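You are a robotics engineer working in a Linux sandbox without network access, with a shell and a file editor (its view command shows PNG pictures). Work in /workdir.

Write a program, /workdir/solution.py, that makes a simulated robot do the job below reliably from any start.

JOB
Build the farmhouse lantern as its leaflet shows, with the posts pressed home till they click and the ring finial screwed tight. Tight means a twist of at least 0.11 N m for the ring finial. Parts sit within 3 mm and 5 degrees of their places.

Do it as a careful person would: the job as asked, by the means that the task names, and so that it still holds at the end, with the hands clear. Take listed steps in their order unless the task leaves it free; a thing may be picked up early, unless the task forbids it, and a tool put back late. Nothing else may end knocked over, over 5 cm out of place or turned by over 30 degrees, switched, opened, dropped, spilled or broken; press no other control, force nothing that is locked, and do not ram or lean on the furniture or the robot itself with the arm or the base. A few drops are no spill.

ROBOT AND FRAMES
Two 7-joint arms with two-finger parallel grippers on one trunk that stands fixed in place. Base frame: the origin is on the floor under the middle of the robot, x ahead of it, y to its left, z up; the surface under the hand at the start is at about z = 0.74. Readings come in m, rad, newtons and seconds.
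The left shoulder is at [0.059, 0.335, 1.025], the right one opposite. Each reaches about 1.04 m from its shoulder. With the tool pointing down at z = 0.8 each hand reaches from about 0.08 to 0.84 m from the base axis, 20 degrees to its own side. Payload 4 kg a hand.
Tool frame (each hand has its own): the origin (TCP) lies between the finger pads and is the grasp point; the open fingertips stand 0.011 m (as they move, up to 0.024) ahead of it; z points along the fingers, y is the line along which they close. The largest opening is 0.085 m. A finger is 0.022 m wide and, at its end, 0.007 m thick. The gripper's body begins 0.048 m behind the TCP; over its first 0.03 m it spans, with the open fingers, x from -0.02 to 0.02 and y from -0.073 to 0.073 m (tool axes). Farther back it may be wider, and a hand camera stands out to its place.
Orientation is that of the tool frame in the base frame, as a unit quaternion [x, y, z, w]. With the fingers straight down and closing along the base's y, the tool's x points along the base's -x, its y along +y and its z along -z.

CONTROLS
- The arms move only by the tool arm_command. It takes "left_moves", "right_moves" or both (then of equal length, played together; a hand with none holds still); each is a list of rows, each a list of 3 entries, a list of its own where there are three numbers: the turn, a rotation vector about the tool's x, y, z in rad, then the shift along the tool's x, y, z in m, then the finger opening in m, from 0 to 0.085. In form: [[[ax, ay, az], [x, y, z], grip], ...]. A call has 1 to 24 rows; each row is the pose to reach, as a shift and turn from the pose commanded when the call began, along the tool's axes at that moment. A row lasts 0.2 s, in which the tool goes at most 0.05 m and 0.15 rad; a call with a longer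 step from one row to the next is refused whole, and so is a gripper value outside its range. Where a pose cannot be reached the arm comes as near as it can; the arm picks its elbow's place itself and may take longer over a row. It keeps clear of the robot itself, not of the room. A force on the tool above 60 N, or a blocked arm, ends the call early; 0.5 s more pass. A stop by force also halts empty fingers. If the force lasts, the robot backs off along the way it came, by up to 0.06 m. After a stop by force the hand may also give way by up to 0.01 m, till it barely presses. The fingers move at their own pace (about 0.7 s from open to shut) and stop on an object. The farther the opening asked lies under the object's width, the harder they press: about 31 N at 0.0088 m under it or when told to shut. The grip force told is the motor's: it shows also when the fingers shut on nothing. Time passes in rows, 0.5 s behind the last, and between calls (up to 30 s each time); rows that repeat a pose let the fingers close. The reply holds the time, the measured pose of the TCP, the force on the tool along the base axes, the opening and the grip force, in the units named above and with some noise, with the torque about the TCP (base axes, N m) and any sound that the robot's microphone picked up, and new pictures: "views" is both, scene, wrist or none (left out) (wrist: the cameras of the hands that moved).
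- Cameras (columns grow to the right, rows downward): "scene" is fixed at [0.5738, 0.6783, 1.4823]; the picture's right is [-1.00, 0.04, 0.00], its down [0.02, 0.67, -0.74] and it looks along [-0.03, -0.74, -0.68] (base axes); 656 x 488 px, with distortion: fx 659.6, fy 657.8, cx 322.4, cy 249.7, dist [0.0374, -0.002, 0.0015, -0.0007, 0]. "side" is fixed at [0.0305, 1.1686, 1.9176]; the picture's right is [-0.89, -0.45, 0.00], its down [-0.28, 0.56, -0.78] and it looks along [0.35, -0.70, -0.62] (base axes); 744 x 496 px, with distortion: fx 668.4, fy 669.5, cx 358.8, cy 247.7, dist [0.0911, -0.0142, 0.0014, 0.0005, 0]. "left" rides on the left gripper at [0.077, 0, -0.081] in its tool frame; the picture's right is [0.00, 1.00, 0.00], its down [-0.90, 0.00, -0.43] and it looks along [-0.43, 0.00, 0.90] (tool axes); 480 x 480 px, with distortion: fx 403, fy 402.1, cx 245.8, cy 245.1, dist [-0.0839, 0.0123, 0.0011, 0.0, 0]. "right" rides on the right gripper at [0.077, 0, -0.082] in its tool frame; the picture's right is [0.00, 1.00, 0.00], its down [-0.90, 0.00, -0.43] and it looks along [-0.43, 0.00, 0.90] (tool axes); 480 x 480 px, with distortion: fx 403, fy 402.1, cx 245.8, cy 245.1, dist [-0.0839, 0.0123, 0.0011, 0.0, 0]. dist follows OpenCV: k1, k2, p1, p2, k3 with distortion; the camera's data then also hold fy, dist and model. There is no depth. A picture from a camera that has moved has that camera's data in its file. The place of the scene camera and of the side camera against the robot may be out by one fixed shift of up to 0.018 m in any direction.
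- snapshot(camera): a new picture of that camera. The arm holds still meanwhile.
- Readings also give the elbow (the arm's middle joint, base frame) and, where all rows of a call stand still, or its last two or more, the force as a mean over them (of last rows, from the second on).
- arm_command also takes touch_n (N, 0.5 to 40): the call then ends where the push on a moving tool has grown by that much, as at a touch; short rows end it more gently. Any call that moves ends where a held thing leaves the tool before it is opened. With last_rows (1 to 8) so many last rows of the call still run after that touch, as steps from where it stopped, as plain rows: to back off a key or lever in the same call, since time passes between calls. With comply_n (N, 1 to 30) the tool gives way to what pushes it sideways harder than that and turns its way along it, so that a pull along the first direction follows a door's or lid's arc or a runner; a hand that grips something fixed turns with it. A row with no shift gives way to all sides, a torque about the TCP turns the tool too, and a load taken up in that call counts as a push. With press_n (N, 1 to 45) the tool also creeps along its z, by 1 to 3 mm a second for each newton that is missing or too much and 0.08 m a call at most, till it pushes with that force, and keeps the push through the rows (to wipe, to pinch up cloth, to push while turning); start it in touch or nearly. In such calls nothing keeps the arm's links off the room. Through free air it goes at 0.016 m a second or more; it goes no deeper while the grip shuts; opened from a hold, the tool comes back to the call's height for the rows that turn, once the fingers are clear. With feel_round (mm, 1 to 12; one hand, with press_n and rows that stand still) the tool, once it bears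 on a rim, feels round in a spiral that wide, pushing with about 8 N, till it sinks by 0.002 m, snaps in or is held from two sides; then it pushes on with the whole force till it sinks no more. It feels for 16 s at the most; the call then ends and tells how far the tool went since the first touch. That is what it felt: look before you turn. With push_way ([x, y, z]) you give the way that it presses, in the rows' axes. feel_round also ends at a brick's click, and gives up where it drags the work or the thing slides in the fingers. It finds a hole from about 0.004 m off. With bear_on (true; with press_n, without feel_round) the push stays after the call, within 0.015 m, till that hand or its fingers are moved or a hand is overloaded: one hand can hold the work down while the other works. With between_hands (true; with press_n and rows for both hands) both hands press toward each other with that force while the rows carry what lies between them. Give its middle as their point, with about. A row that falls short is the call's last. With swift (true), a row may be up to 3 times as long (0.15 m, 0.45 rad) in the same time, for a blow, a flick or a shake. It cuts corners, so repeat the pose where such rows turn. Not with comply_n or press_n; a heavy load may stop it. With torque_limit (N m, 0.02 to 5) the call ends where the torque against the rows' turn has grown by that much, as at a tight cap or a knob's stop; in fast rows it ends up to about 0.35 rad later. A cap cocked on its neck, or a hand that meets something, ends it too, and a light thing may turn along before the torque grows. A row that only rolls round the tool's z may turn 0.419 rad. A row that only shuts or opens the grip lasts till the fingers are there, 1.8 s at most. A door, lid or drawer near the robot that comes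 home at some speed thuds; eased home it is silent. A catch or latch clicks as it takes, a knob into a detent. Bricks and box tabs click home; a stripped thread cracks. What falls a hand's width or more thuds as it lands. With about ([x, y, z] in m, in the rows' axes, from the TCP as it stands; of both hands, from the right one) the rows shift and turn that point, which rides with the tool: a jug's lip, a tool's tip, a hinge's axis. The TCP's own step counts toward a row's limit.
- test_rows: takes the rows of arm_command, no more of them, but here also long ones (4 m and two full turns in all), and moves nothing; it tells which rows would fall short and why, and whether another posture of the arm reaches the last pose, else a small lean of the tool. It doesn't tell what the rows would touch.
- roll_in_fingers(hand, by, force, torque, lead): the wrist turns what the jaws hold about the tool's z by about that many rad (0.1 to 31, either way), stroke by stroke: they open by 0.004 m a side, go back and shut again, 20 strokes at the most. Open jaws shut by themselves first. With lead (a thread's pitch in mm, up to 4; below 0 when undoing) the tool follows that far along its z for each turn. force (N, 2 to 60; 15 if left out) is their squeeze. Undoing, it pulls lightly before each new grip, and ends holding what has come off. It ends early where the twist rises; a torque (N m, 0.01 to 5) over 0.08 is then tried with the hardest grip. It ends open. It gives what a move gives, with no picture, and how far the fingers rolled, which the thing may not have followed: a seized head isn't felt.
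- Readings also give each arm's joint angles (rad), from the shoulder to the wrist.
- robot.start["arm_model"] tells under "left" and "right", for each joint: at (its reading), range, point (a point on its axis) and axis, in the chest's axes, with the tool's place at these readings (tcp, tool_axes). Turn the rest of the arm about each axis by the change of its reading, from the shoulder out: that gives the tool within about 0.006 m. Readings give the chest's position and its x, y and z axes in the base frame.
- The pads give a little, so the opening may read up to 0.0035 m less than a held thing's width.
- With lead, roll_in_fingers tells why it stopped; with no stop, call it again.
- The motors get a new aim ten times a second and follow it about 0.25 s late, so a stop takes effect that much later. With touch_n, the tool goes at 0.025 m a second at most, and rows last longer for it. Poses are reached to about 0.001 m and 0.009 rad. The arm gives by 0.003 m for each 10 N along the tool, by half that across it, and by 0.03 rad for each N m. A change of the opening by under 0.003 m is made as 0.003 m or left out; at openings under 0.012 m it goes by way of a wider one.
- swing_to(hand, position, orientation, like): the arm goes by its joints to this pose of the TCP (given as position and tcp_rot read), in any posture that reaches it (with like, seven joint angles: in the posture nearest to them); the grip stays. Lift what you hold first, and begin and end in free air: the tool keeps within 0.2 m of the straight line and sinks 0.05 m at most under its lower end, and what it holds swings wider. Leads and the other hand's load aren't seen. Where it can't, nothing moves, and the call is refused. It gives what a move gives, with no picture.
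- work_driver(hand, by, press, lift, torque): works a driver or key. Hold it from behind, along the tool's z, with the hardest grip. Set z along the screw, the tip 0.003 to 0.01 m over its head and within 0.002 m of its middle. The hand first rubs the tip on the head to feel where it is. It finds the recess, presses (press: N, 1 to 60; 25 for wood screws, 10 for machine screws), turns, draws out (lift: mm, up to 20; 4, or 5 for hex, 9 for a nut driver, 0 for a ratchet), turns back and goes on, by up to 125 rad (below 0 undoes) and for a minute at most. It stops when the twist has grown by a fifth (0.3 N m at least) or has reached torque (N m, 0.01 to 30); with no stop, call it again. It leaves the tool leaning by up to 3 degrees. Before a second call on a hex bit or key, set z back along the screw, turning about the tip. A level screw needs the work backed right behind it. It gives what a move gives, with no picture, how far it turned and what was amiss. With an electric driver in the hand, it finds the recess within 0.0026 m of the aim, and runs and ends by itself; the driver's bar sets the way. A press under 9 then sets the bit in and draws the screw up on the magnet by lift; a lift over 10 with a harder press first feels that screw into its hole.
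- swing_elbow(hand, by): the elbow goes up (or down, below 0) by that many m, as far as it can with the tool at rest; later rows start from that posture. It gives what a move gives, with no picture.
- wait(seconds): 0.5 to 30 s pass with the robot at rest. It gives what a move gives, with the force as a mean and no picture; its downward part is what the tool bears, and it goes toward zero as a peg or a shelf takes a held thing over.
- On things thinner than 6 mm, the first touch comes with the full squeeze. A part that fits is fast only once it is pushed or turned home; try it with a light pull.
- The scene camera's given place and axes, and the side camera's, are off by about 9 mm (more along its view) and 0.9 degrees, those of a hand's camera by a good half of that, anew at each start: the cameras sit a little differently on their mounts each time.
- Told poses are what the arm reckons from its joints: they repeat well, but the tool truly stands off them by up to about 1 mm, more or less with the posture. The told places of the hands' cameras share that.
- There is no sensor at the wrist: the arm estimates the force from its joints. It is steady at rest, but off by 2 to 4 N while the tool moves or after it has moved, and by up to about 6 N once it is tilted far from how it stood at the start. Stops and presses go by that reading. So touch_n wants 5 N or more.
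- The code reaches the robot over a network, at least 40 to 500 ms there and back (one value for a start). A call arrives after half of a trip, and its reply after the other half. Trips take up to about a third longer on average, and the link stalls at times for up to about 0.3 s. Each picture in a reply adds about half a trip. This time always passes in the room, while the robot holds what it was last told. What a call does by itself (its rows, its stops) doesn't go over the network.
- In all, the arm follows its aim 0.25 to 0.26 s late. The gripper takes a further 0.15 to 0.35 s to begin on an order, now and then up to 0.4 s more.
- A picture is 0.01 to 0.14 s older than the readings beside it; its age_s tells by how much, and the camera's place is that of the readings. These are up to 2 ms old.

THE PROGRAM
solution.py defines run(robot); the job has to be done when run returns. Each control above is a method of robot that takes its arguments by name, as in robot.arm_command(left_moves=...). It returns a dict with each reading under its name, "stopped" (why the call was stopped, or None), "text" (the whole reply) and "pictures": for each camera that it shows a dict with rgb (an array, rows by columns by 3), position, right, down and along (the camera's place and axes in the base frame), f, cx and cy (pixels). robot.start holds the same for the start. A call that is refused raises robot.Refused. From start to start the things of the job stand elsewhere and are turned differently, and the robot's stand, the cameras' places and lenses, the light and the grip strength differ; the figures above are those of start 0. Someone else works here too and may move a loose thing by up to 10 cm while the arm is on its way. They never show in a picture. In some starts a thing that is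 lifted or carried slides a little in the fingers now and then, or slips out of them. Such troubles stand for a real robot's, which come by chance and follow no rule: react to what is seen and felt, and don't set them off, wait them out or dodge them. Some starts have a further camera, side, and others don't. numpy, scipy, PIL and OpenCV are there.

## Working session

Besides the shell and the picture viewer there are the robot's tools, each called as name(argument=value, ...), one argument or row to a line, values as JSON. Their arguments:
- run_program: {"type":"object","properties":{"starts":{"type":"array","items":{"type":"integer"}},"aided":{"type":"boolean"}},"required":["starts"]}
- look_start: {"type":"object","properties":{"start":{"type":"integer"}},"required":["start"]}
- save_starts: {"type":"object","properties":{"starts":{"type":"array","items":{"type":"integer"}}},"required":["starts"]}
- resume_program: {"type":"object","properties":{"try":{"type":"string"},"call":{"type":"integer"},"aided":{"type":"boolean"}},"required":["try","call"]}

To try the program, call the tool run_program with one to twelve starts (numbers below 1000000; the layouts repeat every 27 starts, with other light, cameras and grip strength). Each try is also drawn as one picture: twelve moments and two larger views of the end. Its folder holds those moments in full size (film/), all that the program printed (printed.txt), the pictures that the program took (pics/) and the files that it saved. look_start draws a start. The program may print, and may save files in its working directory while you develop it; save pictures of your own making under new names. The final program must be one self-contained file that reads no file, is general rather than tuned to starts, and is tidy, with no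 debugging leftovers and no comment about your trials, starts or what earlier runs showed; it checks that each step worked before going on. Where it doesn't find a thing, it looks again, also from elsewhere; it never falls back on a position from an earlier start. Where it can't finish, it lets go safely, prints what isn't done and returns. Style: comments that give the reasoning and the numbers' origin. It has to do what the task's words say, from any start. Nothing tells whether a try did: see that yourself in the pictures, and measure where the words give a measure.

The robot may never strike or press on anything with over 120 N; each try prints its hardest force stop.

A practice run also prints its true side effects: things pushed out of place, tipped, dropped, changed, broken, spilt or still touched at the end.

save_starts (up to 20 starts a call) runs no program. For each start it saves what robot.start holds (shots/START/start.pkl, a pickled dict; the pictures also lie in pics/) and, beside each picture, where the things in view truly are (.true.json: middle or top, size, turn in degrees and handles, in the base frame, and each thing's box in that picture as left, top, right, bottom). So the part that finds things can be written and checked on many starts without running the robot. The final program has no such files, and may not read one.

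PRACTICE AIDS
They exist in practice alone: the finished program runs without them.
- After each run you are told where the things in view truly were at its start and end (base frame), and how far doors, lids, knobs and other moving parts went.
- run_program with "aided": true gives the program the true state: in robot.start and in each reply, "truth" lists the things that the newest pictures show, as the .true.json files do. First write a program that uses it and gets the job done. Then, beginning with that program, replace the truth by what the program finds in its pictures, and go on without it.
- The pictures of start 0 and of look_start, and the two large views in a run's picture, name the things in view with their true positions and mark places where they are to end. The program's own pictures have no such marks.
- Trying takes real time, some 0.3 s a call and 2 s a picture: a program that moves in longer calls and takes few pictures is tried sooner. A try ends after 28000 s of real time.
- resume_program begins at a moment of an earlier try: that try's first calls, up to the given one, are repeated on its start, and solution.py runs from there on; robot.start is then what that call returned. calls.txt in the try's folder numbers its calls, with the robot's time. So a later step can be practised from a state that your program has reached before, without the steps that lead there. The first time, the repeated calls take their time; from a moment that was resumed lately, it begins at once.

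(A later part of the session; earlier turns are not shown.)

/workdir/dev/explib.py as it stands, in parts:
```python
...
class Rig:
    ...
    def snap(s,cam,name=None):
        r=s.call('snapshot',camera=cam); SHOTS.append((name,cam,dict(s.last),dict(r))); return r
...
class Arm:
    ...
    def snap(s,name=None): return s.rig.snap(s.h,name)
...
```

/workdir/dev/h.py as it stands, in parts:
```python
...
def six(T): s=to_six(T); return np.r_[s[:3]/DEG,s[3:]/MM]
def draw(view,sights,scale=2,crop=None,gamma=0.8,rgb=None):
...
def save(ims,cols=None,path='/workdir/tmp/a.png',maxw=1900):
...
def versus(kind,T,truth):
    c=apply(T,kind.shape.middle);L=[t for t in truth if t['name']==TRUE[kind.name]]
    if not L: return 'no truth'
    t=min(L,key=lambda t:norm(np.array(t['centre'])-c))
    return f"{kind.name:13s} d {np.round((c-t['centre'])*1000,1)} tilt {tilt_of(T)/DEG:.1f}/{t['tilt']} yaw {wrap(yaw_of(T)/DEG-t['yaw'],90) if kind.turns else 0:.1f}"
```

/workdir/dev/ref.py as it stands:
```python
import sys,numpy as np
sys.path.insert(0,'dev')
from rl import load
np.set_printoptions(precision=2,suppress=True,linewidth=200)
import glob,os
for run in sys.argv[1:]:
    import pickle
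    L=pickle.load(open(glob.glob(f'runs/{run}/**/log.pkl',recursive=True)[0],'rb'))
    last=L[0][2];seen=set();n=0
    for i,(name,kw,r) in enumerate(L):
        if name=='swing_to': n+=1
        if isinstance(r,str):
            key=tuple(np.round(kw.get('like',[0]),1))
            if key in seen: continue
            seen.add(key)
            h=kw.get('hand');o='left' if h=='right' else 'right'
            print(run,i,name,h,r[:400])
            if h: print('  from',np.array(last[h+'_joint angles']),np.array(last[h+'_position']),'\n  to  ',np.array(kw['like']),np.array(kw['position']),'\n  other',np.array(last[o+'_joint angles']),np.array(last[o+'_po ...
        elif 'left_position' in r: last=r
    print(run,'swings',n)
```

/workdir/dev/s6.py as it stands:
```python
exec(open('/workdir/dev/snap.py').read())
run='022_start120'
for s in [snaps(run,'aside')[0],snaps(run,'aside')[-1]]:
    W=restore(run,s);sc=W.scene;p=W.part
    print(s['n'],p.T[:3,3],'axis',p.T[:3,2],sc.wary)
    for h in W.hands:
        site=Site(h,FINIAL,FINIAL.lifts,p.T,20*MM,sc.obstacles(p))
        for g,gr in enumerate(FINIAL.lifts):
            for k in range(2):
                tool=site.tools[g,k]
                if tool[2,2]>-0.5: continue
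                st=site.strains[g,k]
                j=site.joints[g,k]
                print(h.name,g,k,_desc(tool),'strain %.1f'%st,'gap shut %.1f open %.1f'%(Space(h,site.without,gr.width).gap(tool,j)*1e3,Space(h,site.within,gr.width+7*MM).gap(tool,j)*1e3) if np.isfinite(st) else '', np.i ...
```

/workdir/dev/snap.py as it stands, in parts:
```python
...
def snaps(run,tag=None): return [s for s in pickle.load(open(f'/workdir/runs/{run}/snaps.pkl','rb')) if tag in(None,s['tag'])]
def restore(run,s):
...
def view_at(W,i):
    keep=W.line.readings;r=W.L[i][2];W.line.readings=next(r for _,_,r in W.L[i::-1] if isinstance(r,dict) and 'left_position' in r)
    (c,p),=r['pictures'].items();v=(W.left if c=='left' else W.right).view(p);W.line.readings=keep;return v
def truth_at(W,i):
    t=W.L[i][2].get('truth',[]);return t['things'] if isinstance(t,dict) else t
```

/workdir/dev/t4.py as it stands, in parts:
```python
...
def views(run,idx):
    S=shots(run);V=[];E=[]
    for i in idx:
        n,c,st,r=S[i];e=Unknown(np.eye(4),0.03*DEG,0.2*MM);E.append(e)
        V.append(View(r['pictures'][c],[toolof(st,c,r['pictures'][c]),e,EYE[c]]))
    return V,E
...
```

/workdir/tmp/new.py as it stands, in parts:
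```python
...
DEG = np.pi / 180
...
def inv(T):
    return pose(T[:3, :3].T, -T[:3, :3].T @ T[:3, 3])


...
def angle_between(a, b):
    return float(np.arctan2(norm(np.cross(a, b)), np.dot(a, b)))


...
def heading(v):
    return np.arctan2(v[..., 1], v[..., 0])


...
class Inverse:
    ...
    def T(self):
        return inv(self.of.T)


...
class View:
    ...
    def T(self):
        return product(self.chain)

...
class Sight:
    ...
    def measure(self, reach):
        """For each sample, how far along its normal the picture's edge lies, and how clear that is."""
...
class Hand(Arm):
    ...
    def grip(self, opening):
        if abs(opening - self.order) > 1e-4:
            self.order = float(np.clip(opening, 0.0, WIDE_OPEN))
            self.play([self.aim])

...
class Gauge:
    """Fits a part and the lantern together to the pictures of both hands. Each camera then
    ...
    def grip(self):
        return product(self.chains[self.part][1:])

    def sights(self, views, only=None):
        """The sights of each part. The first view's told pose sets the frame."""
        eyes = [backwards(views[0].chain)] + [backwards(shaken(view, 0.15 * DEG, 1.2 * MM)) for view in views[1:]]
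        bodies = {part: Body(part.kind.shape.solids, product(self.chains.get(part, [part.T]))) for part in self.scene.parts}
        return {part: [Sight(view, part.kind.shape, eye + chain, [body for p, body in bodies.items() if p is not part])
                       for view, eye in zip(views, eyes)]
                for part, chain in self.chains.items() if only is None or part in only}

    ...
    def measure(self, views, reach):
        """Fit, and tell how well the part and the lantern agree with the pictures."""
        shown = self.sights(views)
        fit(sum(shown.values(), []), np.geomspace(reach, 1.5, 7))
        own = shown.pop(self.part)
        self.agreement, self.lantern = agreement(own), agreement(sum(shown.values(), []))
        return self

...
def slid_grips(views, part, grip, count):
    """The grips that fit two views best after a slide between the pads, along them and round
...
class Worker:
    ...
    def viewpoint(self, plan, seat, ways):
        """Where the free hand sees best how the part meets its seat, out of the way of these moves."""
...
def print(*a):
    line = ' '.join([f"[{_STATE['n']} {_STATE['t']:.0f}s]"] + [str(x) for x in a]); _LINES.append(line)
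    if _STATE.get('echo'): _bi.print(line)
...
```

```bash
cd /workdir; cat >> dev/h.py <<'E'
def _desc(T): return f"lean {angle_between(T[:3,2],-Z)/DEG:.0f} cam {heading(T[:3,0])/DEG:.0f} at {T[:3,3]}"
E
OMP_NUM_THREADS=1 python3 dev/s6.py | grep -v "strain inf"; sed -n '/^def finial_shape/,/^$/p;/^def holder_shape/,/^$/p;/^def candle_shape/,/^$/p' src/c_parts.py; grep -n -A6 "def fingertip" src/*.py
```

```text
134 [0.671 0.097 0.76 ] axis [-0.902  0.403 -0.153] False
left 0 0 lean 0 cam -24 at [0.642 0.11  0.773] strain 0.0 gap shut -0.8 open -0.9 False
left 1 0 lean 0 cam -24 at [0.642 0.11  0.774] strain 0.0 gap shut -0.8 open -0.8 False
left 2 0 lean 9 cam -24 at [0.639 0.111 0.773] strain 0.0 gap shut -7.7 open -7.6 False
left 3 0 lean 9 cam -24 at [0.639 0.111 0.774] strain 0.0 gap shut -7.6 open -7.8 False
left 4 0 lean 18 cam -24 at [0.637 0.112 0.772] strain 0.5 gap shut -0.3 open -0.3 False
left 5 0 lean 18 cam -24 at [0.636 0.112 0.773] strain 0.5 gap shut -0.3 open -0.3 False
left 6 0 lean 5 cam -54 at [0.641 0.109 0.773] strain 0.0 gap shut -0.4 open 0.4 False
left 7 0 lean 5 cam -54 at [0.641 0.109 0.774] strain 0.0 gap shut 0.6 open 1.4 False
left 8 0 lean 9 cam -54 at [0.639 0.111 0.773] strain 0.0 gap shut -1.6 open -0.8 False
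left 9 0 lean 9 cam -54 at [0.639 0.111 0.774] strain 0.0 gap shut -0.6 open 0.2 False
left 10 0 lean 17 cam -55 at [0.638 0.113 0.772] strain 0.3 gap shut -5.1 open -5.1 False
left 11 0 lean 17 cam -55 at [0.637 0.113 0.773] strain 0.3 gap shut -5.1 open -5.1 False
left 12 0 lean 5 cam 6 at [0.642 0.111 0.773] strain 0.0 gap shut -7.6 open -7.8 False
left 13 0 lean 5 cam 6 at [0.642 0.111 0.774] strain 0.0 gap shut -7.8 open -7.8 False
left 14 0 lean 9 cam 6 at [0.639 0.111 0.773] strain 0.0 gap shut -7.4 open -7.8 False
left 15 0 lean 9 cam 6 at [0.639 0.111 0.774] strain 0.0 gap shut -7.7 open -7.8 False
left 16 0 lean 17 cam 7 at [0.636 0.111 0.772] strain 0.3 gap shut -5.0 open -6.5 False
left 17 0 lean 17 cam 7 at [0.636 0.111 0.773] strain 0.3 gap shut -5.0 open -6.5 False
left 20 0 lean 18 cam 156 at [0.637 0.112 0.772] strain 2.4 gap shut -0.3 open -0.3 False
left 21 0 lean 18 cam 156 at [0.636 0.112 0.773] strain 2.4 gap shut -0.3 open -0.3 False
left 22 0 lean 9 cam 156 at [0.639 0.111 0.773] strain 2.6 gap shut -0.3 open -0.3 False
left 23 0 lean 9 cam 156 at [0.639 0.111 0.774] strain 2.6 gap shut -1.2 open -1.2 False
left 24 0 lean 0 cam 156 at [0.642 0.11  0.773] strain 2.8 gap shut -0.9 open -0.9 False
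left 25 0 lean 0 cam 156 at [0.642 0.11  0.774] strain 2.8 gap shut -0.9 open -0.8 False
left 26 0 lean 17 cam 125 at [0.638 0.113 0.772] strain 1.4 gap shut -14.7 open -14.7 False
left 27 0 lean 17 cam 125 at [0.637 0.113 0.773] strain 1.4 gap shut -16.2 open -16.2 False
left 28 0 lean 9 cam 126 at [0.639 0.111 0.773] strain 1.8 gap shut -9.5 open -9.5 False
left 29 0 lean 9 cam 126 at [0.639 0.111 0.774] strain 1.8 gap shut -8.5 open -8.5 False
left 30 0 lean 5 cam 126 at [0.641 0.109 0.773] strain 2.2 gap shut -12.7 open -12.7 False
left 31 0 lean 5 cam 126 at [0.641 0.109 0.774] strain 2.2 gap shut -12.7 open -12.7 False
left 32 0 lean 17 cam -173 at [0.636 0.111 0.772] strain 1.7 gap shut -5.0 open -6.5 False
left 33 0 lean 17 cam -173 at [0.636 0.111 0.773] strain 1.7 gap shut -5.0 open -6.5 False
left 34 0 lean 9 cam -174 at [0.639 0.111 0.773] strain 2.1 gap shut -7.4 open -7.8 False
left 35 0 lean 9 cam -174 at [0.639 0.111 0.774] strain 2.1 gap shut -7.7 open -7.8 False
left 36 0 lean 5 cam -174 at [0.642 0.111 0.773] strain 2.6 gap shut -7.6 open -7.7 False
left 37 0 lean 5 cam -174 at [0.642 0.111 0.774] strain 2.6 gap shut -7.8 open -7.7 False
right 0 0 lean 0 cam -24 at [0.642 0.11  0.773] strain 4.2 gap shut -0.8 open -0.9 False
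right 1 0 lean 0 cam -24 at [0.642 0.11  0.774] strain 4.2 gap shut -0.8 open -0.8 False
right 2 0 lean 9 cam -24 at [0.639 0.111 0.773] strain 0.8 gap shut -7.7 open -7.6 False
right 3 0 lean 9 cam -24 at [0.639 0.111 0.774] strain 0.8 gap shut -7.6 open -7.8 False
right 4 0 lean 18 cam -24 at [0.637 0.112 0.772] strain 0.2 gap shut -0.3 open -0.3 False
right 5 0 lean 18 cam -24 at [0.636 0.112 0.773] strain 0.2 gap shut -0.3 open -0.3 False
right 6 0 lean 5 cam -54 at [0.641 0.109 0.773] strain 0.9 gap shut -0.4 open 0.4 False
right 7 0 lean 5 cam -54 at [0.641 0.109 0.774] strain 0.9 gap shut 0.6 open 1.4 False
right 8 0 lean 9 cam -54 at [0.639 0.111 0.773] strain 1.1 gap shut -1.6 open -0.8 False
right 9 0 lean 9 cam -54 at [0.639 0.111 0.774] strain 1.1 gap shut -0.6 open 0.2 False
right 10 0 lean 17 cam -55 at [0.638 0.113 0.772] strain 1.6 gap shut -5.1 open -5.1 False
right 11 0 lean 17 cam -55 at [0.637 0.113 0.773] strain 1.6 gap shut -5.1 open -5.1 False
right 12 0 lean 5 cam 6 at [0.642 0.111 0.773] strain 9.7 gap shut -7.6 open -7.8 False
right 13 0 lean 5 cam 6 at [0.642 0.111 0.774] strain 9.7 gap shut -7.8 open -7.8 False
right 14 0 lean 9 cam 6 at [0.639 0.111 0.773] strain 0.7 gap shut -7.4 open -7.8 False
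right 15 0 lean 9 cam 6 at [0.639 0.111 0.774] strain 0.7 gap shut -7.7 open -7.8 False
right 16 0 lean 17 cam 7 at [0.636 0.111 0.772] strain 0.0 gap shut -5.0 open -6.5 False
right 17 0 lean 17 cam 7 at [0.636 0.111 0.773] strain 0.0 gap shut -5.0 open -6.5 False
right 20 0 lean 18 cam 156 at [0.637 0.112 0.772] strain 0.6 gap shut -0.3 open -0.3 False
right 21 0 lean 18 cam 156 at [0.636 0.112 0.773] strain 0.6 gap shut -0.3 open -0.3 False
right 22 0 lean 9 cam 156 at [0.639 0.111 0.773] strain 1.5 gap shut -0.3 open -0.3 False
right 23 0 lean 9 cam 156 at [0.639 0.111 0.774] strain 1.5 gap shut -1.2 open -1.2 False
right 24 0 lean 0 cam 156 at [0.642 0.11  0.773] strain 5.1 gap shut -0.9 open -0.9 False
right 25 0 lean 0 cam 156 at [0.642 0.11  0.774] strain 5.1 gap shut -0.9 open -0.8 False
right 26 0 lean 17 cam 125 at [0.638 0.113 0.772] strain 1.2 gap shut -14.7 open -14.7 False
right 27 0 lean 17 cam 125 at [0.637 0.113 0.773] strain 1.2 gap shut -16.2 open -16.2 False
right 28 0 lean 9 cam 126 at [0.639 0.111 0.773] strain 0.9 gap shut -9.5 open -9.5 False
right 29 0 lean 9 cam 126 at [0.639 0.111 0.774] strain 0.9 gap shut -8.5 open -8.5 False
right 30 0 lean 5 cam 126 at [0.641 0.109 0.773] strain 0.9 gap shut -12.7 open -12.7 False
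right 31 0 lean 5 cam 126 at [0.641 0.109 0.774] strain 0.9 gap shut -12.7 open -12.7 False
right 32 0 lean 17 cam -173 at [0.636 0.111 0.772] strain 1.6 gap shut -5.0 open -6.5 False
right 33 0 lean 17 cam -173 at [0.636 0.111 0.773] strain 1.6 gap shut -5.0 open -6.5 False
right 34 0 lean 9 cam -174 at [0.639 0.111 0.773] strain 2.7 gap shut -7.4 open -7.8 False
right 35 0 lean 9 cam -174 at [0.639 0.111 0.774] strain 2.7 gap shut -7.7 open -7.8 False
right 36 0 lean 5 cam -174 at [0.642 0.111 0.773] strain 11.9 gap shut -7.6 open -7.7 False
right 37 0 lean 5 cam -174 at [0.642 0.111 0.774] strain 12.0 gap shut -7.8 open -7.7 False
618 [0.671 0.097 0.76 ] axis [-0.901  0.406 -0.153] False
left 0 0 lean 0 cam -24 at [0.642 0.11  0.773] strain 0.0 gap shut -6.0 open -6.0 False
left 1 0 lean 0 cam -24 at [0.642 0.11  0.774] strain 0.0 gap shut -6.0 open -6.0 False
left 2 0 lean 9 cam -24 at [0.639 0.111 0.772] strain 0.0 gap shut -0.7 open -0.7 False
left 3 0 lean 9 cam -24 at [0.639 0.111 0.773] strain 0.0 gap shut -0.1 open -0.1 False
left 4 0 lean 18 cam -24 at [0.637 0.112 0.772] strain 0.5 gap shut -1.3 open -0.3 False
left 5 0 lean 18 cam -24 at [0.636 0.112 0.773] strain 0.5 gap shut -0.4 open 0.7 False
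left 6 0 lean 5 cam -54 at [0.641 0.109 0.773] strain 0.0 gap shut -12.9 open -12.9 False
left 7 0 lean 5 cam -54 at [0.641 0.109 0.774] strain 0.0 gap shut -11.9 open -11.9 False
left 8 0 lean 9 cam -55 at [0.639 0.111 0.772] strain 0.0 gap shut -5.9 open -5.9 False
left 9 0 lean 9 cam -55 at [0.639 0.111 0.773] strain 0.0 gap shut -5.1 open -5.1 False
left 10 0 lean 17 cam -55 at [0.638 0.113 0.772] strain 0.3 gap shut -3.3 open -2.5 False
left 11 0 lean 17 cam -55 at [0.637 0.113 0.773] strain 0.3 gap shut -2.3 open -1.5 False
left 12 0 lean 5 cam 5 at [0.642 0.111 0.773] strain 0.0 gap shut -0.6 open 0.3 False
left 13 0 lean 5 cam 5 at [0.642 0.111 0.774] strain 0.0 gap shut 0.4 open 1.3 False
left 14 0 lean 9 cam 6 at [0.639 0.111 0.772] strain 0.0 gap shut -1.7 open -0.9 False
left 15 0 lean 9 cam 6 at [0.639 0.111 0.773] strain 0.0 gap shut -0.7 open 0.1 False
left 16 0 lean 17 cam 7 at [0.636 0.111 0.772] strain 0.3 gap shut -0.5 open -0.8 False
left 17 0 lean 17 cam 7 at [0.636 0.111 0.773] strain 0.3 gap shut -0.4 open -0.7 False
left 20 0 lean 18 cam 156 at [0.637 0.112 0.772] strain 2.4 gap shut -1.3 open -0.3 False
left 21 0 lean 18 cam 156 at [0.636 0.112 0.773] strain 2.4 gap shut -0.4 open 0.7 False
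left 22 0 lean 9 cam 156 at [0.639 0.111 0.772] strain 2.6 gap shut 0.2 open 0.5 False
left 23 0 lean 9 cam 156 at [0.639 0.111 0.773] strain 2.6 gap shut 0.8 open 0.4 False
left 24 0 lean 0 cam 156 at [0.642 0.11  0.773] strain 2.8 gap shut 0.8 open 0.4 False
left 25 0 lean 0 cam 156 at [0.642 0.11  0.774] strain 2.8 gap shut 0.8 open 0.4 False
left 26 0 lean 17 cam 125 at [0.638 0.113 0.772] strain 1.4 gap shut -3.3 open -2.5 False
left 27 0 lean 17 cam 125 at [0.637 0.113 0.773] strain 1.4 gap shut -2.3 open -1.5 False
left 28 0 lean 9 cam 125 at [0.639 0.111 0.772] strain 1.8 gap shut -1.7 open -0.9 False
left 29 0 lean 9 cam 125 at [0.639 0.111 0.773] strain 1.8 gap shut -0.7 open 0.1 False
left 30 0 lean 5 cam 126 at [0.641 0.109 0.773] strain 2.2 gap shut -0.6 open 0.3 False
left 31 0 lean 5 cam 126 at [0.641 0.109 0.774] strain 2.2 gap shut 0.4 open 1.3 False
left 32 0 lean 17 cam -173 at [0.636 0.111 0.772] strain 1.7 gap shut -0.5 open -0.8 False
left 33 0 lean 17 cam -173 at [0.636 0.111 0.773] strain 1.7 gap shut -0.4 open -0.7 False
left 34 0 lean 9 cam -174 at [0.639 0.111 0.772] strain 2.1 gap shut -1.7 open -0.9 False
left 35 0 lean 9 cam -174 at [0.639 0.111 0.773] strain 2.1 gap shut -0.7 open 0.1 False
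left 36 0 lean 5 cam -175 at [0.642 0.111 0.773] strain 2.6 gap shut -0.6 open 0.3 False
left 37 0 lean 5 cam -175 at [0.642 0.111 0.774] strain 2.6 gap shut 0.4 open 1.3 False
right 0 0 lean 0 cam -24 at [0.642 0.11  0.773] strain 4.2 gap shut -7.5 open -7.5 False
right 1 0 lean 0 cam -24 at [0.642 0.11  0.774] strain 4.2 gap shut -7.0 open -7.0 False
right 2 0 lean 9 cam -24 at [0.639 0.111 0.772] strain 0.8 gap shut -0.7 open -0.7 False
right 3 0 lean 9 cam -24 at [0.639 0.111 0.773] strain 0.8 gap shut -0.1 open -0.1 False
right 4 0 lean 18 cam -24 at [0.637 0.112 0.772] strain 0.2 gap shut -1.3 open -0.3 False
right 5 0 lean 18 cam -24 at [0.636 0.112 0.773] strain 0.2 gap shut -0.4 open 0.7 False
right 6 0 lean 5 cam -54 at [0.641 0.109 0.773] strain 0.9 gap shut -12.9 open -12.9 False
right 7 0 lean 5 cam -54 at [0.641 0.109 0.774] strain 0.9 gap shut -11.9 open -11.9 False
right 8 0 lean 9 cam -55 at [0.639 0.111 0.772] strain 1.1 gap shut -5.9 open -5.9 False
right 9 0 lean 9 cam -55 at [0.639 0.111 0.773] strain 1.1 gap shut -5.1 open -5.1 False
right 10 0 lean 17 cam -55 at [0.638 0.113 0.772] strain 1.6 gap shut -3.3 open -2.5 False
right 11 0 lean 17 cam -55 at [0.637 0.113 0.773] strain 1.6 gap shut -2.3 open -1.5 False
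right 12 0 lean 5 cam 5 at [0.642 0.111 0.773] strain 9.7 gap shut -0.6 open 0.3 False
right 13 0 lean 5 cam 5 at [0.642 0.111 0.774] strain 9.7 gap shut 0.4 open 1.3 False
right 14 0 lean 9 cam 6 at [0.639 0.111 0.772] strain 0.7 gap shut -1.7 open -0.9 False
right 15 0 lean 9 cam 6 at [0.639 0.111 0.773] strain 0.7 gap shut -0.7 open 0.1 False
right 16 0 lean 17 cam 7 at [0.636 0.111 0.772] strain 0.1 gap shut -0.5 open -0.8 False
right 17 0 lean 17 cam 7 at [0.636 0.111 0.773] strain 0.1 gap shut -0.4 open -0.7 False
right 20 0 lean 18 cam 156 at [0.637 0.112 0.772] strain 0.6 gap shut -1.3 open -0.3 False
right 21 0 lean 18 cam 156 at [0.636 0.112 0.773] strain 0.6 gap shut -0.4 open 0.7 False
right 22 0 lean 9 cam 156 at [0.639 0.111 0.772] strain 1.5 gap shut 0.2 open 0.5 False
right 23 0 lean 9 cam 156 at [0.639 0.111 0.773] strain 1.5 gap shut 0.8 open 0.4 False
right 24 0 lean 0 cam 156 at [0.642 0.11  0.773] strain 5.1 gap shut -7.5 open -7.5 False
right 25 0 lean 0 cam 156 at [0.642 0.11  0.774] strain 5.1 gap shut -7.0 open -7.0 False
right 26 0 lean 17 cam 125 at [0.638 0.113 0.772] strain 1.3 gap shut -3.3 open -2.5 False
right 27 0 lean 17 cam 125 at [0.637 0.113 0.773] strain 1.3 gap shut -2.3 open -1.5 False
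right 28 0 lean 9 cam 125 at [0.639 0.111 0.772] strain 0.9 gap shut -1.7 open -0.9 False
right 29 0 lean 9 cam 125 at [0.639 0.111 0.773] strain 0.9 gap shut -0.7 open 0.1 False
right 30 0 lean 5 cam 126 at [0.641 0.109 0.773] strain 0.9 gap shut -0.6 open 0.3 False
right 31 0 lean 5 cam 126 at [0.641 0.109 0.774] strain 0.9 gap shut 0.4 open 1.3 False
right 32 0 lean 17 cam -173 at [0.636 0.111 0.772] strain 1.6 gap shut -0.5 open -0.8 False
right 33 0 lean 17 cam -173 at [0.636 0.111 0.773] strain 1.6 gap shut -0.4 open -0.7 False
right 34 0 lean 9 cam -174 at [0.639 0.111 0.772] strain 2.7 gap shut -1.7 open -0.9 False
right 35 0 lean 9 cam -174 at [0.639 0.111 0.773] strain 2.7 gap shut -0.7 open 0.1 False
right 36 0 lean 5 cam -175 at [0.642 0.111 0.773] strain 11.9 gap shut -0.6 open 0.3 False
right 37 0 lean 5 cam -175 at [0.642 0.111 0.774] strain 11.9 gap shut 0.4 open 1.3 False
def holder_shape():
    s = Shape(dark=True)
    s.loft(circle(27, 0), circle(27, 26))
    s.dark = False
    s.loft(circle(24, 4), circle(24, 26), "high", hole=True)
    return s

def candle_shape():
    s = Shape()
    s.loft(circle(23.4, 0), circle(23.4, 78))
    return s

def finial_shape():
    """Origin: the middle of the foot's underside; the ring lies in the x-z plane."""
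    s = Shape(dark=True)
    s.torus(18, 3.3, shift(0, 0, 32.3) @ turn(X * np.pi / 2), 48)
    s.loft(circle(11, 0, count=24), circle(8, 13.5, count=24))
    return s

src/c_parts.py:118:def fingertip(opening):
src/c_parts.py-119-    """How far the fingertips stand ahead of the TCP: they swing on links 57 mm long."""
src/c_parts.py-120-    return (24 - 57 + np.sqrt(57 ** 2 - (opening / MM / 2 - 6) ** 2)) * MM
src/c_parts.py-121-
src/c_parts.py-122-
src/c_parts.py-123-class Grasp:
src/c_parts.py-124-    """T is the tool's pose in the part's frame; cost is how much less sure it is than the best."""
```

```bash
cd /workdir; cat src/b_view.py; cat dev/s1.py
```

```text
# ------------------------------------------------------------------------------------------
# Pictures, and fitting shapes to their edges
# ------------------------------------------------------------------------------------------

class Unknown:
    """A pose to be estimated, with its prior spread about and along its own axes."""

    def __init__(self, T, turn_sigma, shift_sigma):
        self.T = self.prior = np.array(T, float)
        self.sigma = np.r_[np.broadcast_to(turn_sigma, 3), np.broadcast_to(shift_sigma, 3)]


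class Inverse:
    """The inverse of an Unknown, as a link in a chain of poses."""

    def __init__(self, of):
        self.of = of

    @property
    def T(self):
        return inv(self.of.T)


def product(chain):
    T = np.eye(4)
    for link in chain:
        T = T @ (link if isinstance(link, np.ndarray) else link.T)
    return T


def backwards(chain):
    return [inv(k) if isinstance(k, np.ndarray) else k.of if isinstance(k, Inverse) else Inverse(k) for k in chain[::-1]]


def slopes(chain, points, gains, unknowns):
    """How gains . (chain @ points) changes with small turns and shifts of the unknowns."""
    rows = np.zeros((len(points), 6 * len(unknowns)))
    for k, link in enumerate(chain):
        inverted = isinstance(link, Inverse)
        for column, unknown in enumerate(unknowns):
            if unknown is (link.of if inverted else link):
                cut = k if inverted else k + 1
                local = gains @ product(chain[:cut])[:3, :3]
                moved = np.c_[np.cross(apply(product(chain[cut:]), points), local), local]
                rows[:, 6 * column:6 * column + 6] += -moved if inverted else moved
    return rows


def sample(image, pixels):
    """Bilinear look-up for any array of pixel places."""
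    flat = pixels.reshape(-1, 2).astype(np.float32)
    padded = np.pad(flat, ((0, -len(flat) % 1024), (0, 0))).reshape(-1, 1024, 2)
    values = cv2.remap(image, padded, None, cv2.INTER_LINEAR, borderMode=cv2.BORDER_REPLICATE)
    return values.reshape((-1,) + image.shape[2:])[:len(flat)].reshape(pixels.shape[:-1] + image.shape[2:])


class View:
    """One picture. chain is the camera's pose as a product of known and unknown poses; screens
    are the bodies of the robot as they stood when it was taken."""

    def __init__(self, picture, chain, screens=()):
        self.picture, self.chain, self.screens = picture, list(chain), list(screens)
        self.focal = np.array([picture["f"], picture.get("fy", picture["f"])])
        self.centre = np.array([picture["cx"], picture["cy"]])
        self.dist = np.asarray(picture.get("dist", np.zeros(5)), float)
        self.size = np.array(picture["rgb"].shape[1::-1])

    @cached_property
    def image(self):
        return cv2.GaussianBlur(self.picture["rgb"].astype(np.float32), (0, 0), 0.6)

    @cached_property
    def colours(self):
        return colours(self.image)

    @property
    def T(self):
        return product(self.chain)

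    def pixels(self, points):
        """Camera frame to pixels, by OpenCV's lens model. What is behind or far aside lands far out."""
        p = np.clip(points[..., :2] / np.maximum(points[..., 2:], 1e-3), -1.5, 1.5)
        x, y = p[..., 0], p[..., 1]
        k1, k2, p1, p2, k3 = self.dist
        r2 = x * x + y * y
        radial = 1 + r2 * (k1 + r2 * (k2 + r2 * k3))
        bent = np.stack([x * radial + 2 * p1 * x * y + p2 * (r2 + 2 * x * x),
                         y * radial + p1 * (r2 + 2 * y * y) + 2 * p2 * x * y], -1)
        return bent * self.focal + self.centre

    def project(self, points):
        return self.pixels(apply(inv(self.T), points))

    def inside(self, pixels, border=3):
        return ((pixels > border) & (pixels < self.size - 1 - border)).all(-1)

    def on_plane(self, pixels, z):
        """The points at height z that these pixels look at."""
        K = np.array([[self.focal[0], 0, self.centre[0]], [0, self.focal[1], self.centre[1]], [0, 0, 1]])
        flat = cv2.undistortPoints(np.asarray(pixels, float).reshape(-1, 1, 2), K, self.dist)[:, 0]
        T = self.T
        rays = np.c_[flat, np.ones(len(flat))] @ T[:3, :3].T
        return T[:3, 3] + rays * ((z - T[2, 3]) / np.minimum(rays[:, 2], -1e-3))[:, None]

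    def hidden(self, points, bodies):
        """Which of these points (base frame) lie behind the robot or one of the bodies."""
        eye = self.T[:3, 3]
        hidden = np.zeros(len(points), bool)
        for body in self.screens + list(bodies):
            back = inv(body.T)
            local, lens = apply(back, points), apply(back, eye)
            for solid in body.solids:
                if solid.distance(lens) > 3 * MM:
                    hidden |= solid.hides(lens, local, 0.8 * MM)
        return hidden


class Sight:
    """One shape in one view. chain leads from the shape's frame to the camera's; others are
    the bodies that may stand in front of it."""

    FAINT = 2.5  # grey levels per pixel; the grain alone gives up to about 2

    def __init__(self, view, shape, chain, others=()):
        self.view, self.shape, self.chain, self.others = view, shape, chain, others
        self.grain = max(1.0, shape.leaves * view.focal[0] / max(product(chain)[2, 3], 0.05))   # pixels that count as one
        self.choose()

    @cached_property
    def image(self):
        if not self.shape.leaves:
            return self.view.image
        return cv2.GaussianBlur(40 * (1 - self.view.colours["green"]), (0, 0), 0.4 * self.grain)[..., None]

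    def choose(self):
        """Keep the edge samples that can be seen from the camera."""
        M = product(self.chain)
        eye = inv(M)[:3, 3]
        s = self.shape.samples
        towards = unit(eye - s[:, :3])
        first, second = (s[:, 6:9] * towards).sum(1), (s[:, 9:12] * towards).sum(1)
        # A crease beside a face that is seen nearly edge-on merges with that face's far edge.
        keep = ((first > 0) != (second > 0)) | ((s[:, 12] > 0) & (np.minimum(first, second) > 0.08))
        s = s[keep & (np.abs((s[:, 3:6] * towards).sum(1)) < 0.998)]
        s = s[self.view.inside(self.view.pixels(apply(M, s[:, :3])))]
        if len(s):
            for solid in self.shape.solids:
                s = s[~solid.hides(eye, s[:, :3], -0.25 * MM)]
            s = s[~self.view.hidden(apply(self.view.T @ M, s[:, :3]), self.others)]
        self.samples = s

    def lay_out(self):
        """Pixels of the samples, their outward normals in the picture, and how many pixels a
        sample moves along that normal for a step in the camera's frame."""
        M, s = product(self.chain), self.samples
        points = apply(M, s[:, :3])
        self.at = self.view.pixels(points)
        slope = np.stack([self.view.pixels(points + 1e-5 * axis) - self.at for axis in np.eye(3)], -1) / 1e-5
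        along = np.einsum("nij,nj->ni", slope, s[:, 3:6] @ M[:3, :3].T)
        normal = unit(along[:, ::-1] * [1, -1])
        gain = np.einsum("ni,nij->nj", normal, slope)
        sign = np.where((gain * ((s[:, 6:9] + s[:, 9:12]) @ M[:3, :3].T)).sum(1) < 0, -1.0, 1.0)[:, None]
        self.normal, self.gain = normal * sign * self.grain, gain * sign / self.grain
        # Samples closer than two pixels tell the same thing, so they share one vote.
        self.vote = np.minimum(norm(along) * self.shape.SPACING * MM / (2 * self.grain), 1.0)

    def measure(self, reach):
        """For each sample, how far along its normal the picture's edge lies, and how clear that is."""
        self.lay_out()
        steps = np.arange(-reach - 1.5, reach + 1.6, 0.5)
        line = self.at[:, None] + steps[:, None] * self.normal[:, None]
        beside = (self.normal[:, ::-1] * [1, -1])[:, None]
        profile = sum(sample(self.image, line + k * beside) for k in (-1, 0, 1)) / 3
        change = profile[:, 2:] - profile[:, :-2]
        strength = np.sqrt((change ** 2).mean(-1))
        strength[(self.samples[:, 13:] > 0) & (change.sum(-1) < 0)] = 0
        before, here, after = strength[:, :-2], strength[:, 1:-1], strength[:, 2:]
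        peak = (here >= before) & (here > after) & (here > self.FAINT)
        offset = steps[2:-2] + 0.25 * (before - after) / np.minimum(before - 2 * here + after, -1e-6) * peak
        merit = peak * np.sqrt(here) * np.exp(-0.5 * (offset / (0.7 * reach)) ** 2)
        best = np.arange(len(merit)), merit.argmax(1)
        self.offset = offset[best]
        self.clear = np.where(merit[best] > 0, np.clip(here[best] / 12, 0, 1), 0.0)

    def matched(self, within):
        """The votes of the samples that lie on an edge, and the votes of all that should show."""
        if not len(self.samples):
            return 0.0, 0.0
        self.measure(within + 1)
        return float(self.vote @ ((np.abs(self.offset) < within) & (self.clear > 0.25))), float(self.vote.sum())


def agreement(sights, within=1.2):
    """The share of the expected edges that the pictures show; a mere glimpse counts for little."""
    hits, total = np.sum([(0.0, 0.0)] + [sight.matched(within) for sight in sights], 0)
    return hits / (total + 8)


def unknowns_of(sights):
    links = [link.of if isinstance(link, Inverse) else link for sight in sights for link in sight.chain]
    return list({id(link): link for link in links if isinstance(link, Unknown)}.values())


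def fit(sights, reaches=(8, 6, 4, 3, 2, 2, 1.5)):
    """Move the unknown poses till the shapes' edges lie on the pictures' edges: robust least
    squares, with the search narrowing from round to round. One edge is found to about 0.15 px,
    but its samples all err alike; counting 1 px for each keeps the priors at their due weight."""
    unknowns = unknowns_of(sights)
    prior = np.concatenate([u.sigma for u in unknowns]) ** -2
    for number, reach in enumerate(reaches):
        if number in (2, 5):
            for sight in sights:
                sight.choose()
        seen = [sight for sight in sights if len(sight.samples)]
        if not seen:
            return
        for sight in seen:
            sight.measure(reach)
        J = np.vstack([slopes(sight.chain, sight.samples[:, :3], sight.gain, unknowns) for sight in seen])
        offsets = np.concatenate([sight.offset for sight in seen])
        weights = np.concatenate([sight.clear * sight.vote for sight in seen])
        away = np.concatenate([to_six(inv(u.prior) @ u.T) for u in unknowns])
        step = np.zeros(len(prior))
        for scale in (0.8, 0.5, 0.3, 0.25):
            robust = weights / (1 + ((offsets - J @ step) / (scale * reach)) ** 2) ** 2
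            step = np.linalg.solve(J.T @ (J * robust[:, None]) + np.diag(prior), J.T @ (robust * offsets) - prior * away)
        for k, u in enumerate(unknowns):
            u.T = u.T @ from_six(step[6 * k:6 * k + 6])


def doubt(sights, chain, points):
    """How well these sights can tell points at the end of chain (worst sigma; z counts by half)."""
    unknowns = unknowns_of(sights)
    H = np.diag(np.concatenate([u.sigma for u in unknowns]) ** -2)
    for sight in sights:
        if len(sight.samples):
            sight.lay_out()
            J = slopes(sight.chain, sight.samples[:, :3], sight.gain, unknowns)
            H += J.T @ (J * sight.vote[:, None])
    J = slopes(chain, np.repeat(points, 3, 0), np.tile([X, Y, Z / 2], (len(points), 1)), unknowns)
    return float(np.sqrt(np.diag(J @ np.linalg.solve(H, J.T)).max()))
exec(open('/workdir/dev/snap.py').read())
rng=np.random.default_rng(int(sys.argv[1]));res={}
for run in sys.argv[2:]:
    seen=set()
    for s in snaps(run,'held'):
        if s['n']+2>=len(tape(run)) or tape(run)[s['n']+2][0]!='snapshot': continue
        W=restore(run,s);part=W.part;views=[view_at(W,s['n']+1),view_at(W,s['n']+2)]
        key=(s['part'],round(W.height(part,W.seat)/0.02))
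        if key in seen: continue
        seen.add(key)
        tool=views[0].chain[0]
        g=lambda local,reach:Gauge(W.scene,W.seat,part,(tool,local)).measure(views,reach)
        ref=g(part.local,7);down=unit(-tool[2,:3]*[1,0,1])
        if ref.agreement>0.5:
            a,b,c=rng.uniform(4,25),rng.normal()*3,rng.normal()*4
            start=turn(-Y*c*DEG)@shift(-(a*down+b*np.cross(Y,down))*MM)@ref.grip
        else: start=part.local;a=b=c=0
        t=time.time();C=slid_grips(views,part,start,6);t=time.time()-t
        G=[g(c_,4) for c_ in C];first=g(start,7)
        d=[norm(apply(x.grip,part.kind.feet)-apply(ref.grip,part.kind.feet)).max()*1000 for x in G];k=int(np.argmax([x.agreement for x in G]))
        ok=d[k]<1.0
        res.setdefault(part.kind.name,[]).append((ok,next((i for i,x in enumerate(d) if x<1),9)))
        if not ok: print(run[-3:],s['n'],part.kind.name,f'ref {ref.agreement:.2f} slide {a:.0f} {b:.0f} {c:.0f} first {first.agreement:.2f} best {G[k].agreement:.2f} #{k} off {d[k]:.1f}',np.round(six(G[k].grip@inv(ref.grip)),1),f'{t:.1f}s',flush=True)
for k,v in res.items(): print(k,sum(x[0] for x in v),len(v),''.join(str(x[1]) for x in v))
```

```bash
cd /workdir; cat > dev/s7.py <<'E'
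exec(open('/workdir/dev/snap.py').read())
run=sys.argv[1];ims=[]
for s in snaps(run,'held'):
    if str(s['n']) not in sys.argv[2:]: continue
    W=restore(run,s);part=W.part;views=[view_at(W,s['n']-1),view_at(W,s['n'])]
    tool=views[0].chain[0];tr=truth_at(W,s['n'])
    g=lambda local,reach:Gauge(W.scene,W.seat,part,(tool,local)).measure(views,reach)
    G=[g(part.local,7)]+[g(c,4) for c in slid_grips(views,part,part.local,5)]
    for x in G: print(s['n'],f'{x.agreement:.2f}',np.round(six(x.grip@inv(part.local)),1),versus(part.kind,tool@x.grip,tr))
    for x in (G[0],max(G[1:],key=lambda x:x.agreement)):
        S=x.sights(views)[part]
        ims+=[cv2.resize(draw(v,S,3,'auto',0.5),None,fx=1,fy=1) for v in views]
save(ims,4)
E
OMP_NUM_THREADS=1 python3 dev/s7.py 022_start124 59 119
```

```text
59 0.50 [-0.2  1.7  0.1 -3.  -0.2  1.7] candle holder d [-1.3  3.  -2.4] tilt 1.8/0 yaw 0.0
59 0.49 [-0.1  1.6  0.1 -3.  -0.1  1.7] candle holder d [-1.4  3.  -2.5] tilt 1.7/0 yaw 0.0
59 0.49 [-0.1  2.   0.  -3.2 -0.1  1.7] candle holder d [-1.4  3.  -2.4] tilt 2.0/0 yaw 0.0
59 0.46 [ 0.1 -1.9  0.  -1.3  0.1  2.4] candle holder d [-1.4  2.9 -3.2] tilt 1.9/0 yaw 0.0
59 0.31 [  0.2  12.7  -0.1 -12.6   0.1   5.2] candle holder d [-2.7  7.9 -4.5] tilt 12.8/0 yaw 0.0
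59 0.49 [-0.   2.5  0.  -3.5 -0.1  1.7] candle holder d [-1.4  3.1 -2.3] tilt 2.5/0 yaw 0.0
119 0.56 [ 0.6  1.5 -0.   1.2  0.5 -2. ] candle holder d [ 1.2 -1.1  1.8] tilt 1.6/1 yaw 0.0
119 0.55 [-0.1  0.3 -0.   0.3  0.1 -0.4] candle holder d [-0.1 -0.2  0.2] tilt 0.6/1 yaw 0.0
119 0.55 [-0.1  0.5 -0.   0.2  0.  -0.4] candle holder d [-0.1 -0.2  0.2] tilt 0.7/1 yaw 0.0
119 0.30 [ -0.1 -24.8   0.1  12.7   0.2   1.2] candle holder d [ 1.3 -1.2  1. ] tilt 24.7/1 yaw 0.0
119 0.66 [ 0.1 -3.1  0.   4.6  0.  -2.3] candle holder d [ 2.4 -1.5  2.1] tilt 3.1/1 yaw 0.0
119 0.55 [-0.1  0.7  0.   0.3  0.  -0.6] candle holder d [ 0.1 -0.3  0.4] tilt 0.9/1 yaw 0.0
```

View /workdir/tmp/a.png

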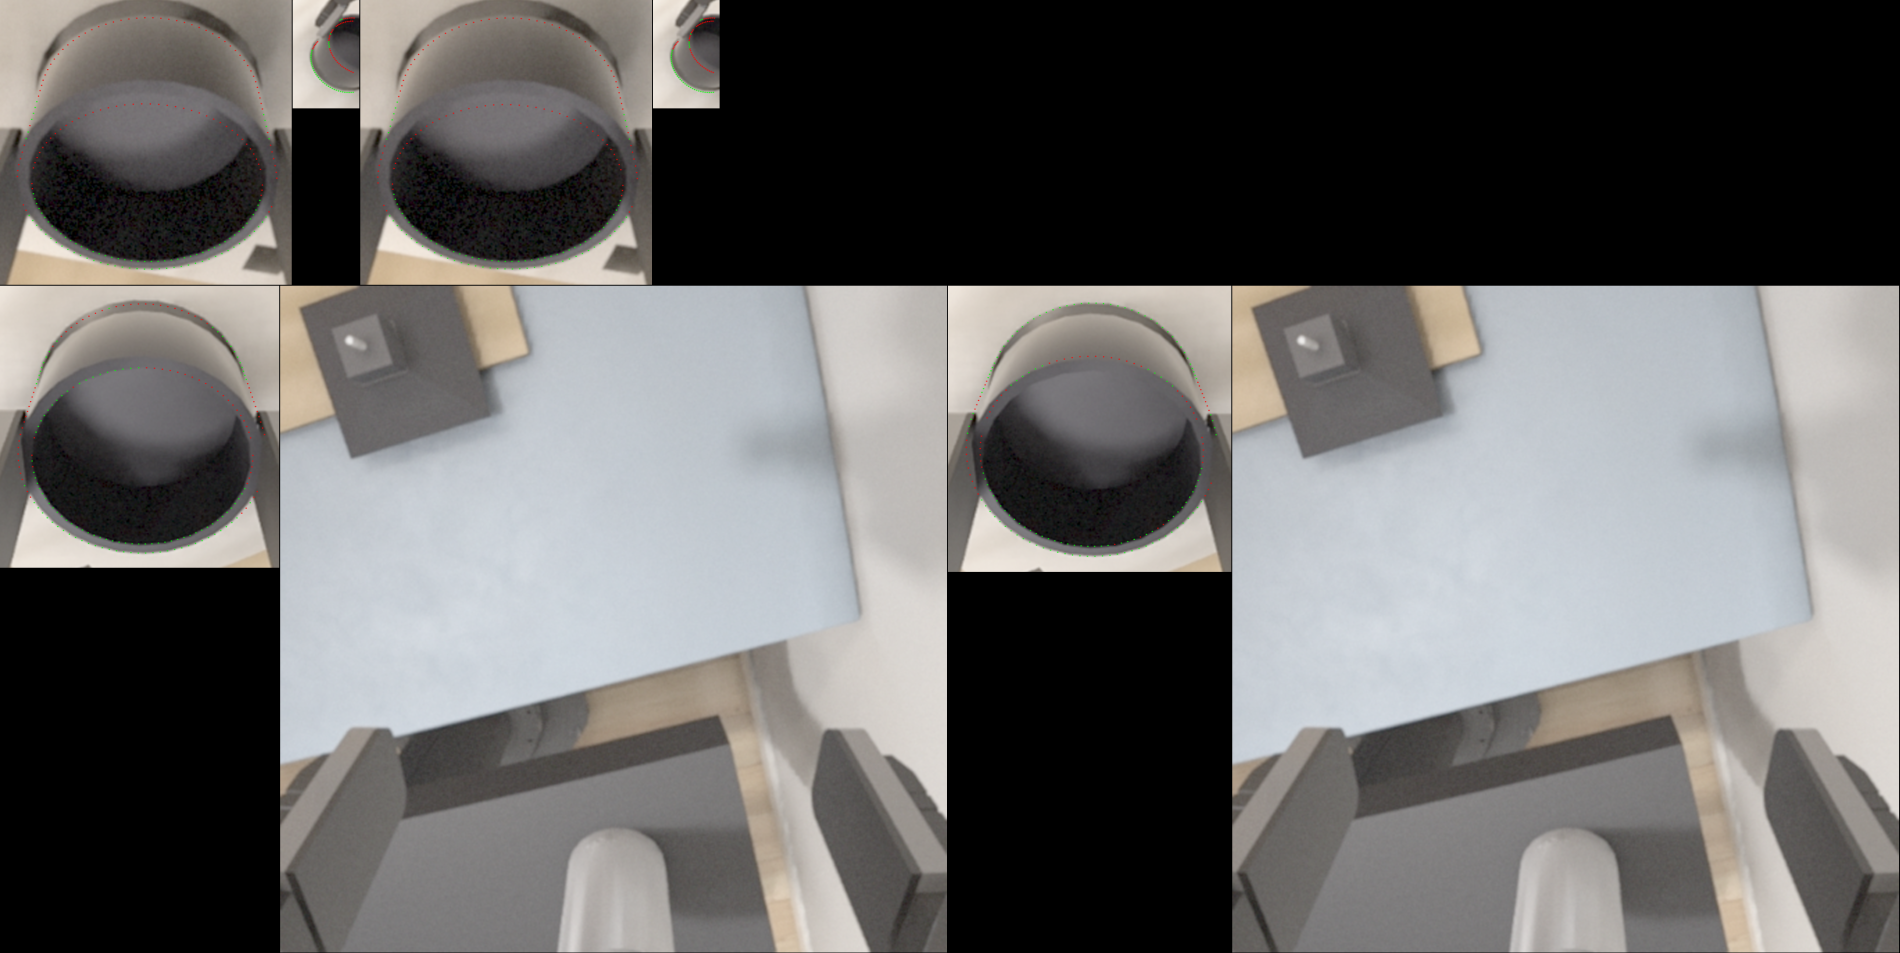

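```bash
cd /workdir; dev/lg 022_start124 39 172 165 | grep  "viewpoint\|swing_to"; python3 dev/ref.py 022_start124 2>&1 | head; for r in 109 111 116 120 124 133; do grep -c "viewpoint.*None" runs/022_start$r/log.txt; done; cat dev/mock.py
```

```text
[41 149s] viewpoint left lean 45 cam -40 at [0.65 0.38 1.06] 0.1s
[103 283s] viewpoint right lean 10 cam -15 at [ 0.36 -0.41  1.1 ] 0.1s
[111 295s] viewpoint right lean 10 cam -15 at [ 0.36 -0.41  1.1 ] 0.1s
[161 400s] viewpoint right lean 10 cam -15 at [ 0.36 -0.41  1.1 ] 0.1s
[170 413s] viewpoint right lean 10 cam -15 at [ 0.36 -0.41  1.1 ] 0.1s
022_start124 126 arm_command None row 1 steps farther than a row can; nothing moved
022_start124 541 swing_to left it found no way there; nothing moved
  from [-0.25 -0.14  0.02  1.82  0.    1.28  0.  ] [0.36 0.41 1.1 ] 
  to   [ 0.14  0.98 -0.    0.41 -0.69  1.62 -1.79] [0.71 0.04 1.08] 
  other [ 0.22  0.59 -0.04  2.29  0.5  -1.06 -0.11] [ 0.6  -0.06  0.99]
022_start124 swings 192
0
3
0
0
0
0
exec(open('/workdir/dev/lay.py').read())
import copy,traceback
class Mock:
    """Kinematics only."""
    class Refused(Exception): pass
    def __init__(s):
        s.start=START;s.state={k:v for k,v in START.items() if k!='pictures'};s.t=0;s.swings=0;s.width={}
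    def bind(s,W): s.W=W;s.H={h.name:h for h in W.hands};s.cmd={n:h.T for n,h in s.H.items()}
    def put(s,n,T,q):
        s.cmd[n]=T;s.state=dict(s.state);s.state.update({n+'_position':T[:3,3].copy(),n+'_tcp_rot':Rotation.from_matrix(T[:3,:3]).as_quat(),n+'_joint angles':q,'text':'','stopped':None})
    def swing_to(s,hand,position,orientation,like):
        s.t+=2+2*np.abs(np.array(like)-s.H[hand].joints).max();s.swings+=1
        s.put(hand,pose(Rotation.from_quat(orientation).as_matrix(),position),np.array(like));return s.state
    def arm_command(s,**kw):
        n='left' if 'left_moves' in kw else 'right';rows=kw[n+'_moves'];h=s.H[n];q=h.joints;T0=T=s.cmd[n];s.t+=0.6+0.2*len(rows)
        if 'touch_n' in kw and any(f.name=='press_home' for f in traceback.extract_stack()[-5:-4]): rows=rows[:4]
        for r,p,g in rows:
            N=T0@from_six(np.r_[r,p]);d,a=apart(T,N);T=N
            if d>0.05 or a>(0.419 if norm(np.array(r)[:2])<1e-3 else 0.15): print('   ROW TOO LONG',d,a,[f.name for f in traceback.extract_stack()[-5:-1]])
            f=h.following(T,q)
            if f is None: s.short=getattr(s,'short',0)+1;s.where=[f.name for f in traceback.extract_stack()[-5:-1]]
            else: q=f
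        s.put(n,T,q);s.state[n+'_opening']=max(g,s.width.get(n,0),0.0066*bool(s.W.scene.fitted(FINIAL)))
        if 'press_n' in kw: s.state['text']='heard: snap'
        if 'touch_n' in kw and any(f.name=='press_home' for f in traceback.extract_stack()[-5:-4]): s.state['stopped']='asked'
        if 'torque_limit' in kw:
            s.strokes=getattr(s,'strokes',0)+1
            if s.W.seat.to_go(s.W.scene.fitted(FINIAL)[0].T)<0.2*MM: s.state['stopped']='asked'
        return s.state
def mocked(k):
    M=Mock();W=Builder(M);M.bind(W);W.scene=world(k);W.survey=lambda:None;W.M=M
    W.check_on=lambda part,view:None
    old_close=W.close_on
    def close_on(plan,look):
        M.width[plan.hand.name]=plan.grasp.width;old_close(plan,lambda:None)
    W.close_on=close_on
    W.align=lambda *a,**k:None
    for h in W.hands:
        h.look=lambda:None
        h.swing_to(h.forward(h.parked)[1][0],h.parked)
    def sink(part,seat,aside):
        W.lower(part,seat,W.height(part,seat),part.kind.early,5*MM)
    old_let=W.let_go
    def let_go(hand,o): M.width.pop(hand.name,0);old_let(hand,o)
    def gauge_free(part,seat,views):
        T=seat.home(part.T);part.local=inv(part.host.T)@T if part.host else T;return True
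    def bare(view,count=3):
        class V:
            image=np.ones((480,480,3),np.float32)
            project=staticmethod(lambda p:np.full(p.shape[:-1]+(2,),100.)+500*(p[...,1:2]>W.scene.board[1,3]+0.03))
            inside=staticmethod(lambda p:(p<480).all(-1))
        return Scene.bare_spots(W.scene,V)
    W.scene.bare_spots=bare
    W.sink=sink;W.gauge_free=gauge_free;W.let_go=let_go;W.search=lambda *a:None
    W.persist=lambda what,step,*a,tries=1:Builder.persist(W,what,step,*a,tries=1)
    return W
if __name__=='__main__':
    import builtins
    verbose=len(sys.argv)>2
    def print(*a):
        if verbose or not str(a[0]).startswith('done'): builtins.print(*a)
    D=[];_d=Gauge.doubt
    def dd(s,v): D.append(_d(s,v));return D[-1]
    Gauge.doubt=dd
    for k in eval(sys.argv[1]):
        W=mocked(k);t=time.time();old=W.viewpoint
        def vp(plan,seat,ways):
            t=time.time();r=old(plan,seat,ways)
            if verbose or r is None and len(ways)<4: print('   view',seat.kind.name,plan.hand.name,desc(plan.leave.back.tools[0]),'|',r and desc(r[0]),r and np.round(apply(r[0]@plan.hand.other.mount,[0,0,0])-seat.T[:3,3],2),round(time.time()-t,1),'doubts',np.round(np.percentile(D or [0],[0,50,100])*1000,2),len(D));D.clear()
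            return r
        W.viewpoint=vp
        try: W.build()
        except Unfinished as e: print('UNFINISHED',e)
        print('layout',k,'t',round(W.M.t),'swings',W.M.swings,'short rows',getattr(W.M,'short',0),getattr(W.M,'where',''),'cpu',round(time.time()-t))
```

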